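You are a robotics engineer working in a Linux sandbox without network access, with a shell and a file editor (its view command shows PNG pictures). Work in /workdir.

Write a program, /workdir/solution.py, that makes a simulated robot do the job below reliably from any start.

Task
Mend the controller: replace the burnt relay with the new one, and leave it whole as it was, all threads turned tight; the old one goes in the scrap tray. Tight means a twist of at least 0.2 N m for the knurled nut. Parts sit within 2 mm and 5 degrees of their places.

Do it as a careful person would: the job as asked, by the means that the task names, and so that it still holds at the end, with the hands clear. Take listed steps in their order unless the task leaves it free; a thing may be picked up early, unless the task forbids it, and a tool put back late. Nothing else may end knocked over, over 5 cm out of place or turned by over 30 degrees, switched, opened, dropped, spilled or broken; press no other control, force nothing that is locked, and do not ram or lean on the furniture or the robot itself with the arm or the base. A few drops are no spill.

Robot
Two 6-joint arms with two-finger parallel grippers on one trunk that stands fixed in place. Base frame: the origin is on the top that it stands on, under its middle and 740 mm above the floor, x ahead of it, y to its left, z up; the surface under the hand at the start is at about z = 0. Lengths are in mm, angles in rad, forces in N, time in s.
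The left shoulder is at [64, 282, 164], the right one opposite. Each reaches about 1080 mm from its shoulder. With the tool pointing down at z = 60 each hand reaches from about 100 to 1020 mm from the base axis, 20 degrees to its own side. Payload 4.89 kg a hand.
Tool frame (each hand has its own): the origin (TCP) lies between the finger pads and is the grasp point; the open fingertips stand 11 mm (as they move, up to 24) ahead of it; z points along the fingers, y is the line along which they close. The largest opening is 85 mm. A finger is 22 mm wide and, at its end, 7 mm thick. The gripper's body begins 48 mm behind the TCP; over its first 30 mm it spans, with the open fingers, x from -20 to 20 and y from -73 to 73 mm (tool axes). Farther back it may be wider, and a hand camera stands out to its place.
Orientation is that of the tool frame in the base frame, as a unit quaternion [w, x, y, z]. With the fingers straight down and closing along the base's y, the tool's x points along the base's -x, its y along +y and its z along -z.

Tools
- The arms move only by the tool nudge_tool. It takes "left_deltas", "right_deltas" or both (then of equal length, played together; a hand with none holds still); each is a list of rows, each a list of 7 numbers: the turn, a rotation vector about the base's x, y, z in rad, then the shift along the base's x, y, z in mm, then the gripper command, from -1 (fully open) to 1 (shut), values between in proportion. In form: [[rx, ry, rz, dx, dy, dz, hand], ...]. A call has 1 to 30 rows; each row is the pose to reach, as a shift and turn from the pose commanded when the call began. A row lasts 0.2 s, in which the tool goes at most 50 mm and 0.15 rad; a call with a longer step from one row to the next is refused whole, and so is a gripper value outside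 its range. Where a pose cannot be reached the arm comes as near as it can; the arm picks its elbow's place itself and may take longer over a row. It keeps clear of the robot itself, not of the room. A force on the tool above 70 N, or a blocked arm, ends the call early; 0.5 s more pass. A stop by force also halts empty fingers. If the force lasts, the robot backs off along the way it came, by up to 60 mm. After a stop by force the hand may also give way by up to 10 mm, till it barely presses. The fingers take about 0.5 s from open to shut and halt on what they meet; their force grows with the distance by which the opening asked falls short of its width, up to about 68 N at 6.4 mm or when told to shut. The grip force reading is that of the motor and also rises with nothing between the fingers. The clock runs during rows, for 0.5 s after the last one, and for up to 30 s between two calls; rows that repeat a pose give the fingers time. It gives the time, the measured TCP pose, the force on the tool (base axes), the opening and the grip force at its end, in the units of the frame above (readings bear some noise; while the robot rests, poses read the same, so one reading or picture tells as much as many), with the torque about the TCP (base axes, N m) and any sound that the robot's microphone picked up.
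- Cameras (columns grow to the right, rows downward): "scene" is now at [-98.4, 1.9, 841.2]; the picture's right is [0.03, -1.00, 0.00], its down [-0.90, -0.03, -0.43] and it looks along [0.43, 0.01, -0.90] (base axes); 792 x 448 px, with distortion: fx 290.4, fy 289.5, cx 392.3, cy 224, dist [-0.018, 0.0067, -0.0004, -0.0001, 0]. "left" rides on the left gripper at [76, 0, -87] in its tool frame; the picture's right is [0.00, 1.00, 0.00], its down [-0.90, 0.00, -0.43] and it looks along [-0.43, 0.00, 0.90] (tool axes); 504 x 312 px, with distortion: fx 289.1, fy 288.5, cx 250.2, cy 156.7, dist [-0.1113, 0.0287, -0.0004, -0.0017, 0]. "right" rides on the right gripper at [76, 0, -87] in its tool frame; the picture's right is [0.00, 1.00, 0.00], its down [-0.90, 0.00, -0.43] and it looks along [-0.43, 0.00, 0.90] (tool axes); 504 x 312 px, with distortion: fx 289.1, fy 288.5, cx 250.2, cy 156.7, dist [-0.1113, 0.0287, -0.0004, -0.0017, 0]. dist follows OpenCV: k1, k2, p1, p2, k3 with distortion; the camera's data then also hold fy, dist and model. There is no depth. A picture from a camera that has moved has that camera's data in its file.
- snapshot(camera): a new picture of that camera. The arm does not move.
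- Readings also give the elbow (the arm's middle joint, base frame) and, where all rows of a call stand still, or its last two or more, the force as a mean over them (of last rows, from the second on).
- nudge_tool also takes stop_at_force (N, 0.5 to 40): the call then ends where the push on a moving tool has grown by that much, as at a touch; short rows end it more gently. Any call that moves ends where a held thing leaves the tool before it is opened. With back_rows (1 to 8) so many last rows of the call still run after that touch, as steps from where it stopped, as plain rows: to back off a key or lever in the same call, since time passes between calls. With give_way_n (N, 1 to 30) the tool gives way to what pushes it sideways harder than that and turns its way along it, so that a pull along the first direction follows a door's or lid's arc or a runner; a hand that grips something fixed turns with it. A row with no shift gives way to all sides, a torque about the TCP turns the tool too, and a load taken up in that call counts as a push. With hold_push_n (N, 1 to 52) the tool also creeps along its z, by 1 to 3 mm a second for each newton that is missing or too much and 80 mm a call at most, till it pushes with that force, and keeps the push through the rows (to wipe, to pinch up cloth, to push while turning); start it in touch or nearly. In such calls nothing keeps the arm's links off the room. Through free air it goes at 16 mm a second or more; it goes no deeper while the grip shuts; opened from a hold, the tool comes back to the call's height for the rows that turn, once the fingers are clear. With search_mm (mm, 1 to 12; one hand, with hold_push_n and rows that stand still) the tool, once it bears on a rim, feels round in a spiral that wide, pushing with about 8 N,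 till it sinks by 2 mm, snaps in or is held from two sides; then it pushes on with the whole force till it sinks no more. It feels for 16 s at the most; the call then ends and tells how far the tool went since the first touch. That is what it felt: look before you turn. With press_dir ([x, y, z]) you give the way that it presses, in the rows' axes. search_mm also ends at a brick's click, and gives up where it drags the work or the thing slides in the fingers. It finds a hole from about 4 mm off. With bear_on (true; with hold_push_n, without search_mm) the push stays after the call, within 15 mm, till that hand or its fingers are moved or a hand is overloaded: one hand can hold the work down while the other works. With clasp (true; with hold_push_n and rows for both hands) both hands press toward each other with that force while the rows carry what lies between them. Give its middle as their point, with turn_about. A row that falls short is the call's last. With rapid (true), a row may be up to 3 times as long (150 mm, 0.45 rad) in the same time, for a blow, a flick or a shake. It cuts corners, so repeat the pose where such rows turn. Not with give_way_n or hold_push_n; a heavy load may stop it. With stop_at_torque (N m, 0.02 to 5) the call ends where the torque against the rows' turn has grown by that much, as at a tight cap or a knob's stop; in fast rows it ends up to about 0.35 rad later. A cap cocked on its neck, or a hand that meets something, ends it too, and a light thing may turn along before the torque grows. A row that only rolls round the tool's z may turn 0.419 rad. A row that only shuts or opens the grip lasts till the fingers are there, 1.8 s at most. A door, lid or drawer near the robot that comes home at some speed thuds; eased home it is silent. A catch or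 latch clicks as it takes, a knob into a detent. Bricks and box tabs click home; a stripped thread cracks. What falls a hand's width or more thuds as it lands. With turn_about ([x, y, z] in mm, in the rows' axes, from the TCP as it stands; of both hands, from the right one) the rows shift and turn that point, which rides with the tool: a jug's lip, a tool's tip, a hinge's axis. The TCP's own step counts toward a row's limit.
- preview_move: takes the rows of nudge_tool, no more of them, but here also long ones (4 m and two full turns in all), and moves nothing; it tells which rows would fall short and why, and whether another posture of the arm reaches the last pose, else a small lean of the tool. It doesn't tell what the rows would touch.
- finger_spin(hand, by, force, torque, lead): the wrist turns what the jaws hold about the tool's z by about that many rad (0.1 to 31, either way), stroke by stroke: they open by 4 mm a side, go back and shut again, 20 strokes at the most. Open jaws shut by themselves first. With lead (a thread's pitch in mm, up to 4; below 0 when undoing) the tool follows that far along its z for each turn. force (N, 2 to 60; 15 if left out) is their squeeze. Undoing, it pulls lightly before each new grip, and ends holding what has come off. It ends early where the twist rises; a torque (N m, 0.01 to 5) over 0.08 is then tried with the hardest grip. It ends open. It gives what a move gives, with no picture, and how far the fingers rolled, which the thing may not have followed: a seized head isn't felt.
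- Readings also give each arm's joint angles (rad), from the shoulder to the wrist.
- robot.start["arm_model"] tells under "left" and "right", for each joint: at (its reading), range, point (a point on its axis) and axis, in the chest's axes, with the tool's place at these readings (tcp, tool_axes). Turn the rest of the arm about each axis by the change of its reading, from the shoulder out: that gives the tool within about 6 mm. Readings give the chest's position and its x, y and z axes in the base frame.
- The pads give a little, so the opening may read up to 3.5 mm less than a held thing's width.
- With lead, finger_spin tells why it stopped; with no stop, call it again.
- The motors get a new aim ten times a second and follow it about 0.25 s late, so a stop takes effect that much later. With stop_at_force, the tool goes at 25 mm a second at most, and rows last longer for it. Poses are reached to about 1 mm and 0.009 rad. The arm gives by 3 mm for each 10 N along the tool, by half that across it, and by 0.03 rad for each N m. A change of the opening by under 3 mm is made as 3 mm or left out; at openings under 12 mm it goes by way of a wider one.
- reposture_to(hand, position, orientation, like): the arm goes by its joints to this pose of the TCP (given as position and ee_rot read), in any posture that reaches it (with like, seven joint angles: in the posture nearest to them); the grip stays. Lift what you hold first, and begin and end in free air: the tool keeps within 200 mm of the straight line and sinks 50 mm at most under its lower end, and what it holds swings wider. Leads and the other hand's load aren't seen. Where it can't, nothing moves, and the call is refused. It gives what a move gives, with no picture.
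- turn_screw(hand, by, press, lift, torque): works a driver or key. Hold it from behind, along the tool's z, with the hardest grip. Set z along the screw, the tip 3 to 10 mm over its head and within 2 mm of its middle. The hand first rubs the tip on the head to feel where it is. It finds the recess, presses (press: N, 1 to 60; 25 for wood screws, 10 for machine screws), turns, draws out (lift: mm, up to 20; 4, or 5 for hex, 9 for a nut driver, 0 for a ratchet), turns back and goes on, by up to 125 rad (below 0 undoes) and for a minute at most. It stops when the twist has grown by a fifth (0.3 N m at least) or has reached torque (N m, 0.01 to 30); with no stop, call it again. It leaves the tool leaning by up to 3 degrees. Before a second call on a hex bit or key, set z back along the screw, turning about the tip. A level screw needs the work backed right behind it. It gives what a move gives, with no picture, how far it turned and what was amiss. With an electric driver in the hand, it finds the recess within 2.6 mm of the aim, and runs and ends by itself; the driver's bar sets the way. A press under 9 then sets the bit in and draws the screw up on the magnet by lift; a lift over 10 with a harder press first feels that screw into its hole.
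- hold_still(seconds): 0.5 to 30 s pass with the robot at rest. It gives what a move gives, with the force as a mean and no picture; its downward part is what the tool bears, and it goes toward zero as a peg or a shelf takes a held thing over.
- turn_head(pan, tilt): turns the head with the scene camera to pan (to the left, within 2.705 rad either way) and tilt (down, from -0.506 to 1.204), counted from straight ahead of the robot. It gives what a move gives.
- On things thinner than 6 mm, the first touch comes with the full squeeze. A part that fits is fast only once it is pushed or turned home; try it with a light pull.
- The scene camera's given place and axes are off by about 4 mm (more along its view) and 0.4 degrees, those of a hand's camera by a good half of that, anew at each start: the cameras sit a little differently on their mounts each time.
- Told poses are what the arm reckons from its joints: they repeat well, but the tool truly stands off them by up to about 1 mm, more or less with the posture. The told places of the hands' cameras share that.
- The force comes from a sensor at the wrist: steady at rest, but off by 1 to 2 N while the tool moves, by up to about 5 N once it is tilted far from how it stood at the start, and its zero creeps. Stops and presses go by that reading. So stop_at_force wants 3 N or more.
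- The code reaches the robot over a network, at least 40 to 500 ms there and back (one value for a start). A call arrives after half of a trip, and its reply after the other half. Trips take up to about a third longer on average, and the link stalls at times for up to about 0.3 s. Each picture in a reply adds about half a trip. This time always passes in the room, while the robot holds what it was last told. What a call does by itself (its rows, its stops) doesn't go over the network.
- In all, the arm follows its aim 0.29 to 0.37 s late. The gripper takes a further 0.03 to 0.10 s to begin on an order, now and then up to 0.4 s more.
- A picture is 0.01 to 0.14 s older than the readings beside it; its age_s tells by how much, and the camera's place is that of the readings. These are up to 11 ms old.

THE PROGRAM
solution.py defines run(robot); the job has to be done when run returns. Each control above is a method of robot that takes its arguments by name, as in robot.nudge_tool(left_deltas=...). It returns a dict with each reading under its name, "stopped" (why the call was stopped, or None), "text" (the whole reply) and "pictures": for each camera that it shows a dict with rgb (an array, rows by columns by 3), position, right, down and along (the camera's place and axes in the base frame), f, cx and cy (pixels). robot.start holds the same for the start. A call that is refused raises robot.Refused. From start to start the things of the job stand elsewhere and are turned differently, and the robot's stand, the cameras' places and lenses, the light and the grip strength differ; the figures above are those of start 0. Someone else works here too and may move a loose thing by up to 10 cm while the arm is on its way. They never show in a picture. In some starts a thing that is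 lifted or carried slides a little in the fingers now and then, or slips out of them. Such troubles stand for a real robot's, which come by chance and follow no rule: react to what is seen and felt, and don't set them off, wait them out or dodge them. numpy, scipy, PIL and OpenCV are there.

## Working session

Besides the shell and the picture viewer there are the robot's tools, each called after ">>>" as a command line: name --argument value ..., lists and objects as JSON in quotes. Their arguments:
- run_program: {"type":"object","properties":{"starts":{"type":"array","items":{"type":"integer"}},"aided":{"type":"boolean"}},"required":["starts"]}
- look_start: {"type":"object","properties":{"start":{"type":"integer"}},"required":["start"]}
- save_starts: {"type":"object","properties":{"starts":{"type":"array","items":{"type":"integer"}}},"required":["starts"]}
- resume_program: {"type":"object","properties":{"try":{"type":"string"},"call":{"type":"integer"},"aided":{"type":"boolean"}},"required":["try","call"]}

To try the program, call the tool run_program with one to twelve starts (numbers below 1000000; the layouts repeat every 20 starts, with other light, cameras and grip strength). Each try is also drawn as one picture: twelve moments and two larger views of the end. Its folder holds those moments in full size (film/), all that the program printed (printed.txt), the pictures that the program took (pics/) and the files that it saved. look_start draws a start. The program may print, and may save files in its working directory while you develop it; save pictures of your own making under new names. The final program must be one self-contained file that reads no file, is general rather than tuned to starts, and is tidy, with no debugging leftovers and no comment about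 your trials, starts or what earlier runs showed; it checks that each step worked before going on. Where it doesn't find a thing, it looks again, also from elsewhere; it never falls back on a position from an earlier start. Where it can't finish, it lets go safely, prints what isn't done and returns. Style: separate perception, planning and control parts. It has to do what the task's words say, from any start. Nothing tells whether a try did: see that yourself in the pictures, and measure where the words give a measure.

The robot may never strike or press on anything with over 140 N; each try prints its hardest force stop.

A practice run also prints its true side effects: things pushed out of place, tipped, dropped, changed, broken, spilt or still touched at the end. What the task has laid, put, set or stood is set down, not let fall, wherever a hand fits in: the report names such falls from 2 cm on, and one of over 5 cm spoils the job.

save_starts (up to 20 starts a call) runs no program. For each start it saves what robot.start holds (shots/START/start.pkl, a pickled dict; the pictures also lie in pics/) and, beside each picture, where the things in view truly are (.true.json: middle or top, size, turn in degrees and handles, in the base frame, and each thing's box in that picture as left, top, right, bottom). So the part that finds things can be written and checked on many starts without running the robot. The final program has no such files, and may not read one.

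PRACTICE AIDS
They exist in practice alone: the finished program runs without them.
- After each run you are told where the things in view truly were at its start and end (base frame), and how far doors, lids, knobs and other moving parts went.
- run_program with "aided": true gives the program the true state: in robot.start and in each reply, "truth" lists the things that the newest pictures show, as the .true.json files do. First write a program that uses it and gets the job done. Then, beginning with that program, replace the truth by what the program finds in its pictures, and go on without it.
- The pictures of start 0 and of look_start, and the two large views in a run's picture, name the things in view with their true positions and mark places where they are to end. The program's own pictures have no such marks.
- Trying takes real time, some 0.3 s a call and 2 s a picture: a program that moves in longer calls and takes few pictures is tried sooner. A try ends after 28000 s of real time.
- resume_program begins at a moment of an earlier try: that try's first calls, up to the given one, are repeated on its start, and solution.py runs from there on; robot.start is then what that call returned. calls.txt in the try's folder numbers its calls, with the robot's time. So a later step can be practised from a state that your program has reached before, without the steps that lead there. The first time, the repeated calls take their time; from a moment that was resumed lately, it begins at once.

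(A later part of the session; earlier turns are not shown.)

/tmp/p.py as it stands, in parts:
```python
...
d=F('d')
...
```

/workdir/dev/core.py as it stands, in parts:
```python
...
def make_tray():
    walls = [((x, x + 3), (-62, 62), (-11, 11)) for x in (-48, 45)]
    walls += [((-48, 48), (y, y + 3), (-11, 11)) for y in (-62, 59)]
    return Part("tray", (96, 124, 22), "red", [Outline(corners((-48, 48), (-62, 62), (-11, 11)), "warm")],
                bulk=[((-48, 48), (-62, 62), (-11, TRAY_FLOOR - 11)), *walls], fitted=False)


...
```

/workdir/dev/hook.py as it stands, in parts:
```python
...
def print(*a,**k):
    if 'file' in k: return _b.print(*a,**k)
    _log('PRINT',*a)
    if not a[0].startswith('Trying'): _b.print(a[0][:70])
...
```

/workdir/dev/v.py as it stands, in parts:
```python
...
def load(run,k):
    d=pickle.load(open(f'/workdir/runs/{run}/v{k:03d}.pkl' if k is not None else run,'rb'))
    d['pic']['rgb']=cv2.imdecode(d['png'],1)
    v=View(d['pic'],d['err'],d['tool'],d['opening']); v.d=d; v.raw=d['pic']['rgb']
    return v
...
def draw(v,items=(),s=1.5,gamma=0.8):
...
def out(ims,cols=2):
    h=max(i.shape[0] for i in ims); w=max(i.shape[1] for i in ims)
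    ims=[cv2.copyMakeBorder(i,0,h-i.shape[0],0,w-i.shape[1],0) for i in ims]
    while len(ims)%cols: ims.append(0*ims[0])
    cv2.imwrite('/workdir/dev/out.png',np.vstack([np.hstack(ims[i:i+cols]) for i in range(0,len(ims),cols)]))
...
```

```bash
cd /workdir; grep -n -E "find_anyhow|find old|TOUCH|feel<grasp|find tray|burnt relay \[|scrap tray" runs/029_start28/log.txt | sed -E 's/ +/ /g' | cut -c1-170 | tail -50; cat > dev/u1.py <<'E'
from v import *
run='029_start28'
ims=[]
for k in (39,41,43,44):
    v=load(run,k); parts={n:p for n,p,fi,fa in v.d['parts']}
    ims.append(draw(v,[(make_tray().outlines,parts['tray'],(0,255,0))],1.5))
out(ims)
E
cd dev && python u1.py
```

```text
9: T scrap tray [250.0, -171.0, 4.0] -99.0
10: find tray [ 256.7 -169.9 11. ] r[ 0. 0. 171.1]
15: T scrap tray [250.0, -171.0, 11.0] -99.0 0 [0.0, 22.0]
27: find tray [ 250.3 -169.4 11. ] r[ 0. 0. 171.5]
39:C 48.0 feel<grasp<pick l [386.7 343.7 30.2] e [ 0.6 -0.1 0.7] F [ 1.1 -0.3 0.2] w 42.7 
116: find_anyhow nut [353.6 165.3 12.5] r[-56.1 -83.1 78.7] tilt 90
119:C 190.2 feel<grasp<pick l [349.2 162.2 30.7] e [-0.2 -0.2 0.2] F [-1.3 0.3 -0.3] w 35.5 
144: find_anyhow nut [389. 164.8 6.5] r[ -3.4 -0.4 -172.4] tilt 2
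205:C 345.9 feel<grasp<grip_in_place l [270.9 60.4 96.8] e [ 0.3 -0.2 -0.1] F [-0.4 0.4 -0.2] w 51.1 
227: T burnt relay [270.0, 60.0, 41.0] -90.0 0 [24.0, 58.0]
230:C 372.9 feel<grasp<grip_in_place l [271. 60.9 83.1] e [ 0.6 0.3 -0.4] F [-0.6 0.5 0.1] w 33.1 
280: T burnt relay [232.0, -82.0, 14.0] -104.0 90 [0.0, 28.0]
281: T scrap tray [249.0, -173.0, 4.0] -97.0
282: T scrap tray [249.0, -173.0, 11.0] -97.0 0 [0.0, 22.0]
289: find_anyhow old relay [235.5 -82.8 13.8] r[ 10.7 89.4 -10.3] tilt 90
292: find old relay [235.7 -83.2 14. ] r[120.2 -14.2 120.2]
294:C 462.8 feel<grasp<pick l [236. -83.6 44. ] e [0. 0. 0.] F [-0.8 1. 0.7] w 43.2 stopped in row 5 (left hand): the force on the tool changed by as much as was asked; t
306: find_anyhow old relay [235.8 -82.9 13.7] r[120.1 -14. 120.3] tilt 90
309: find old relay [235.7 -82.9 14. ] r[120.1 -14.2 120.1]
311:C 493.4 feel<grasp<pick l [235.9 -82.4 44.1] e [0. 0. 0.] F [-1.3 1.5 0.2] w 43.2 stopped in row 5 (left hand): the force on the tool changed by as much as was asked;
323: find_anyhow old relay [235.8 -82.8 13.7] r[120. -14.3 120.4] tilt 90
326: find old relay [235.7 -83. 14. ] r[120.2 -14. 120.2]
328:C 525.1 feel<grasp<pick l [235.3 -83.2 43.9] e [0. 0. 0.] F [-1.8 1.5 1.6] w 42.7 stopped in row 5 (left hand): the force on the tool changed by as much as was asked;
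334: T scrap tray [249.0, -174.0, 4.0] -97.0
335: T scrap tray [249.0, -174.0, 11.0] -97.0 0 [0.0, 22.0]
342: find_anyhow old relay [235.7 -82.8 13.6] r[120.4 -14.2 119.7] tilt 90
345: find old relay [235.7 -83.1 14. ] r[119.9 -14.6 119.9]
348: find old relay [235.7 -83. 14. ] r[120.2 -14.1 120.2]
350:C 558.3 feel<grasp<pick l [223.7 -79.8 39.5] e [0. 0. 0.] F [-1.3 1.3 0.7] w 43.7 stopped in row 5 (left hand): the force on the tool changed by as much as was asked;
356: T scrap tray [250.0, -176.0, 4.0] -97.0
357: T scrap tray [250.0, -176.0, 11.0] -97.0 0 [0.0, 22.0]
364: find_anyhow old relay [235.7 -82.7 13.9] r[119.9 -14.2 120.7] tilt 90
367: find old relay [235.4 -82.9 14. ] r[120.1 -14.2 120.1]
369:C 589.2 feel<grasp<pick l [249.2 -86.2 45.3] e [0. 0. 0.] F [-0.3 2.8 1.9] w 42.7 stopped in row 5 (left hand): the force on the tool changed by as much as was asked;
381: find_anyhow old relay [235.8 -82.8 13.9] r[119.9 -14.1 120.3] tilt 90
384: find old relay [235.9 -82.9 14. ] r[120.2 -14. 120.2]
386:C 620.6 feel<grasp<pick l [251.1 -86.9 38.7] e [0. 0. 0.] F [0.6 0.5 0.1] w 43.2 stopped in row 5 (left hand): the force on the tool changed by as much as was asked; 
392: T scrap tray [248.0, -177.0, 4.0] -96.0
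393: T scrap tray [248.0, -177.0, 11.0] -96.0 0 [0.0, 22.0]
400: find_anyhow old relay [235.7 -82.8 13.8] r[119.8 -14.2 120.2] tilt 90
403: find old relay [235.9 -82.9 14. ] r[120.2 -14. 120.2]
406: find old relay [235.3 -83.1 14. ] r[120.1 -14.3 120.1]
408:C 654.4 feel<grasp<pick l [224.2 -80.6 39.1] e [0. 0. 0.] F [-1.6 1.1 0.8] w 43.2 stopped in row 5 (left hand): the force on the tool changed by as much as was asked;
```

View /workdir/dev/out.png

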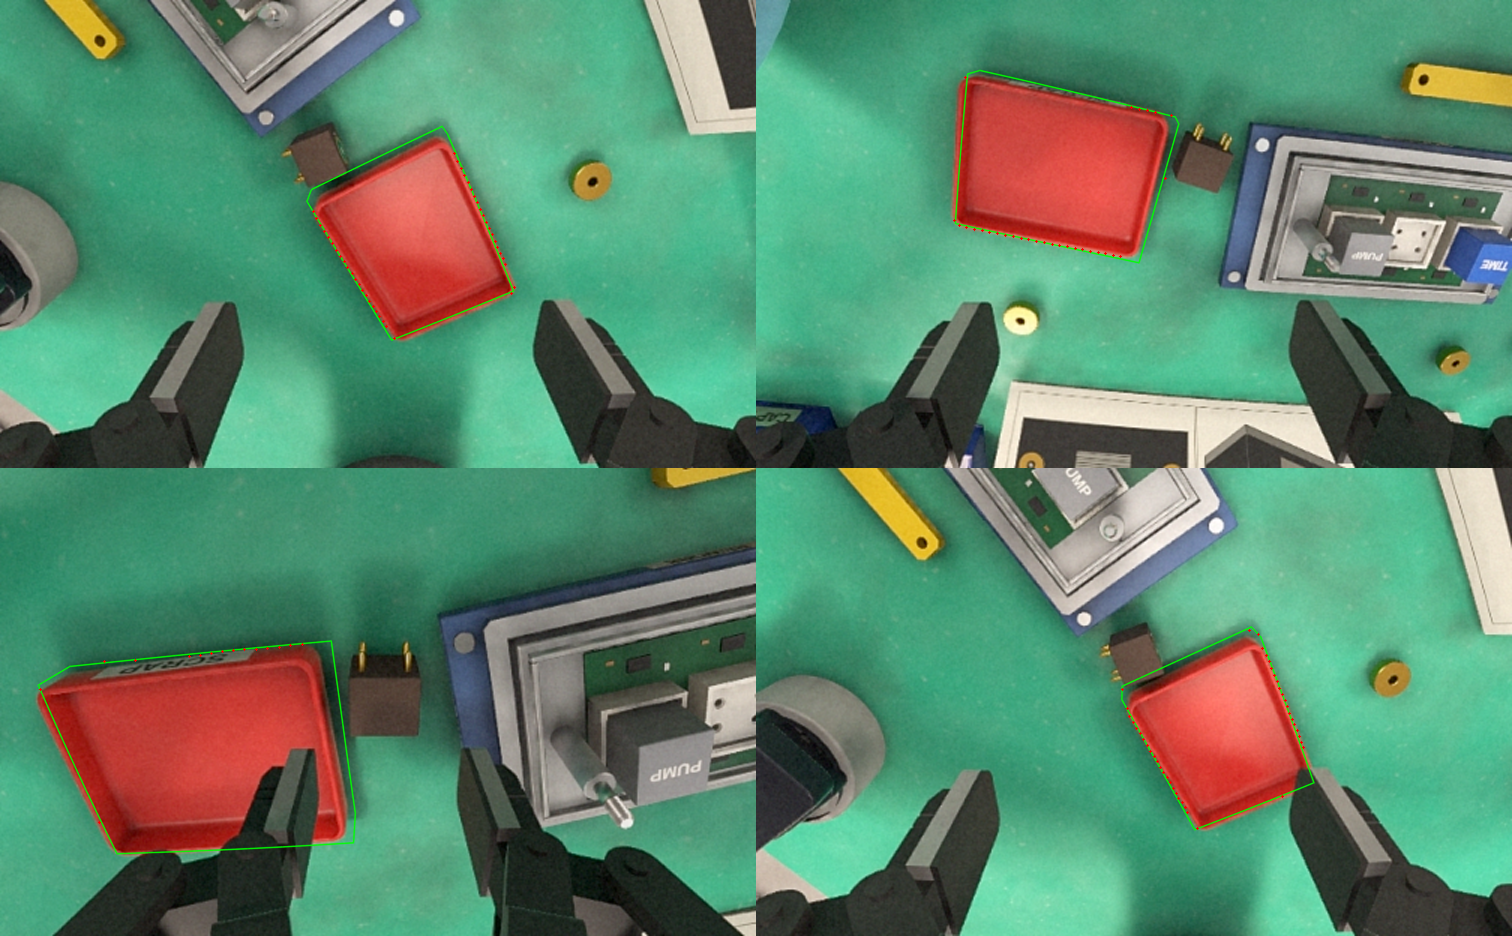

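```bash
cd /workdir; grep -n -E "STEP|find_anyhow|find new|TROUBLE|feel<grasp|T new relay" runs/029_start20/log.txt | sed -E 's/ +/ /g; s/stopped in row.*/TOUCH/' | cut -c1-150 | head -50; echo; grep -n -E "STEP|find new|T new relay" runs/029_start28/log.txt | sed -E 's/ +/ /g; s/stopped in row.*/TOUCH/' | cut -c1-150 | head -30
```

```text
1:STEP survey 0.0 cpu 0
6: T new relay [154.0, 68.0, 14.0] -125.0 90 [0.0, 28.0]
29:STEP stand_up 37.5 cpu 2
34: find new relay [155.7 70.8 14. ] r[ 34.6 106.7 106.7]
37: find new relay [155.4 71.2 14. ] r[ 34.5 106.7 106.7]
39:C 61.9 feel<grasp<pick l [155.6 71.1 34.1] e [ 0.2 -0.1 -0.5] F [0.2 0.4 0.2] w 43.2 
42: T new relay [153.0, 69.0, 14.0] -36.0 90 [0.0, 28.0]
47: T new relay [414.0, -100.0, 36.0] 69.0 90 [22.0, 50.0]
57: T new relay [414.0, -100.0, 14.0] -6.0 90 [0.0, 28.0]
58: find new relay [409.9 -99.8 14. ] r[ 66.3 -73.7 -73.7]
60:C 97.1 feel<grasp<pick l [ 389.7 -100. 53.4] e [0. 0. 0.] F [-0.8 -2.9 -0.4] w 43.5 the left forearm leant on something, up to 76 N | hardest press
61:TROUBLE the fingers met something on the way to the new relay
72: find_anyhow new relay [409.4 -99.9 13.7] r[ 66.9 -73.7 -73.3] tilt 90
75: find new relay [ 409.7 -100. 14. ] r[ 66.2 -73.8 -73.8]
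79: find new relay [409.8 -99.6 14. ] r[ 66.4 -73.6 -73.6]
81:C 150.3 feel<grasp<pick l [390.9 -99.7 40.5] e [0. 0. 0.] F [-0.9 -2.5 -0.3] w 42.9 the left forearm leant on something, up to 75 N | hardest press
82:TROUBLE the fingers met something on the way to the new relay
93: find_anyhow new relay [ 409.4 -100. 13.9] r[ 67.1 -73.1 -73.6] tilt 90
96: find new relay [ 409.5 -100. 14. ] r[ 66.2 -73.9 -73.9]
100: find new relay [410.1 -99.7 14. ] r[ 66.3 -73.7 -73.7]
102:C 206.1 feel<grasp<pick l [390.4 -99.1 51.6] e [0. 0. 0.] F [-1.5 -3. -1. ] w 43.2 the left forearm leant on something, up to 73 N | hardest press
103:TROUBLE the fingers met something on the way to the new relay
114: find_anyhow new relay [ 409.4 -100. 14. ] r[ 66.6 -73.3 -73.8] tilt 90
117: find new relay [ 409.4 -100.3 14. ] r[ 66.3 -73.8 -73.8]
120: find new relay [409.8 -99.9 14. ] r[ 66.4 -73.7 -73.7]
122:C 254.1 feel<grasp<pick l [409.5 -99.8 34.8] e [-0.3 0.1 0.2] F [-0.1 0.3 0.2] w 42.9 hardest press of base, trunk or arm so far: 75 N | stops so 
125: T new relay [414.0, -100.0, 14.0] -33.0 90 [0.0, 28.0]
130: T new relay [414.0, -160.0, 36.0] -87.0 90 [22.0, 50.0]
140: T new relay [414.0, -161.0, 14.0] -6.0 90 [0.0, 28.0]
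141: find new relay [ 410.1 -160.2 14. ] r[ 66.4 -73.6 -73.6]
143:C 284.3 feel<grasp<pick l [ 396.8 -159.5 31.4] e [ 0.1 -0.7 1.9] F [-1.2 -2.5 0.1] w 43.5 the left forearm leant on something, up to 17 N | hardes
147: T new relay [414.0, -162.0, 15.0] 111.0 90 [1.0, 29.0]
153: T new relay [409.0, -161.0, 39.0] -126.0 0 [21.0, 56.0]
162: T new relay [409.0, -161.0, 17.0] -126.0 0 [0.0, 34.0]
163: find new relay [ 409. -161.4 21. ] r[ 0. 0. -36.]
164:STEP take_off_nut 312.4 cpu 41
217:STEP take_off_nut 438.1 cpu 42
272:STEP take_off 571.6 cpu 43
278:C 582.0 feel<grasp<grip_in_place l [268.8 60.1 97.3] e [-0.4 -0.1 0.4] F [ 0.5 1. -0.1] w 51.3 hardest press of base, trunk or arm so far: 75 N | 
295:STEP take_off 608.0 cpu 43
304:C 618.8 feel<grasp<grip_in_place l [269.2 60.7 83.5] e [-0.2 0.3 -0. ] F [-0.3 0.7 -0.3] w 33.1 hardest press of base, trunk or arm so far: 75 N |
319:STEP find_burnt_relay 637.6 cpu 44
324:STEP scrap_burnt_relay 640.3 cpu 44
360:STEP plug_in_new_relay 712.8 cpu 45
366: find new relay [ 408.7 -161.4 21. ] r[ 0. 0. -35.9]
369: find new relay None
372: find new relay None
381: find_anyhow new relay [ 408.9 -161.4 20.8] r[ 1. 1. -35.7] tilt 1
384: find new relay [ 409.1 -161.5 21. ] r[ 0. 0. -36.5]
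386:C 771.3 feel<grasp<pick l [ 409.2 -161.1 41.4] e [ 0.1 0.4 -0.2] F [-0.8 0.5 -0.3] w 42.9 hardest press of base, trunk or arm so far: 75 N | stops

1:STEP survey 0.0 cpu 1
6: T new relay [373.0, 333.0, 14.0] -141.0 90 [0.0, 28.0]
29:STEP stand_up 30.2 cpu 2
34: find new relay [376.1 335.6 14. ] r[45.8 97.3 97.3]
37: find new relay [375.7 335.2 14. ] r[46. 97. 97.]
42: T new relay [372.0, 333.0, 14.0] -52.0 90 [0.0, 28.0]
47: T new relay [410.0, 340.0, 39.0] -140.0 0 [22.0, 56.0]
56: T new relay [410.0, 340.0, 17.0] -140.0 0 [0.0, 34.0]
57: find new relay [409.8 339.8 21. ] r[ 0. 0. -49.8]
58:STEP take_off_nut 65.7 cpu 3
145:STEP take_off_nut 223.7 cpu 15
199:STEP take_off 337.8 cpu 16
221:STEP take_off 366.2 cpu 16
245:STEP find_burnt_relay 386.8 cpu 17
250:STEP scrap_burnt_relay 389.1 cpu 17
```

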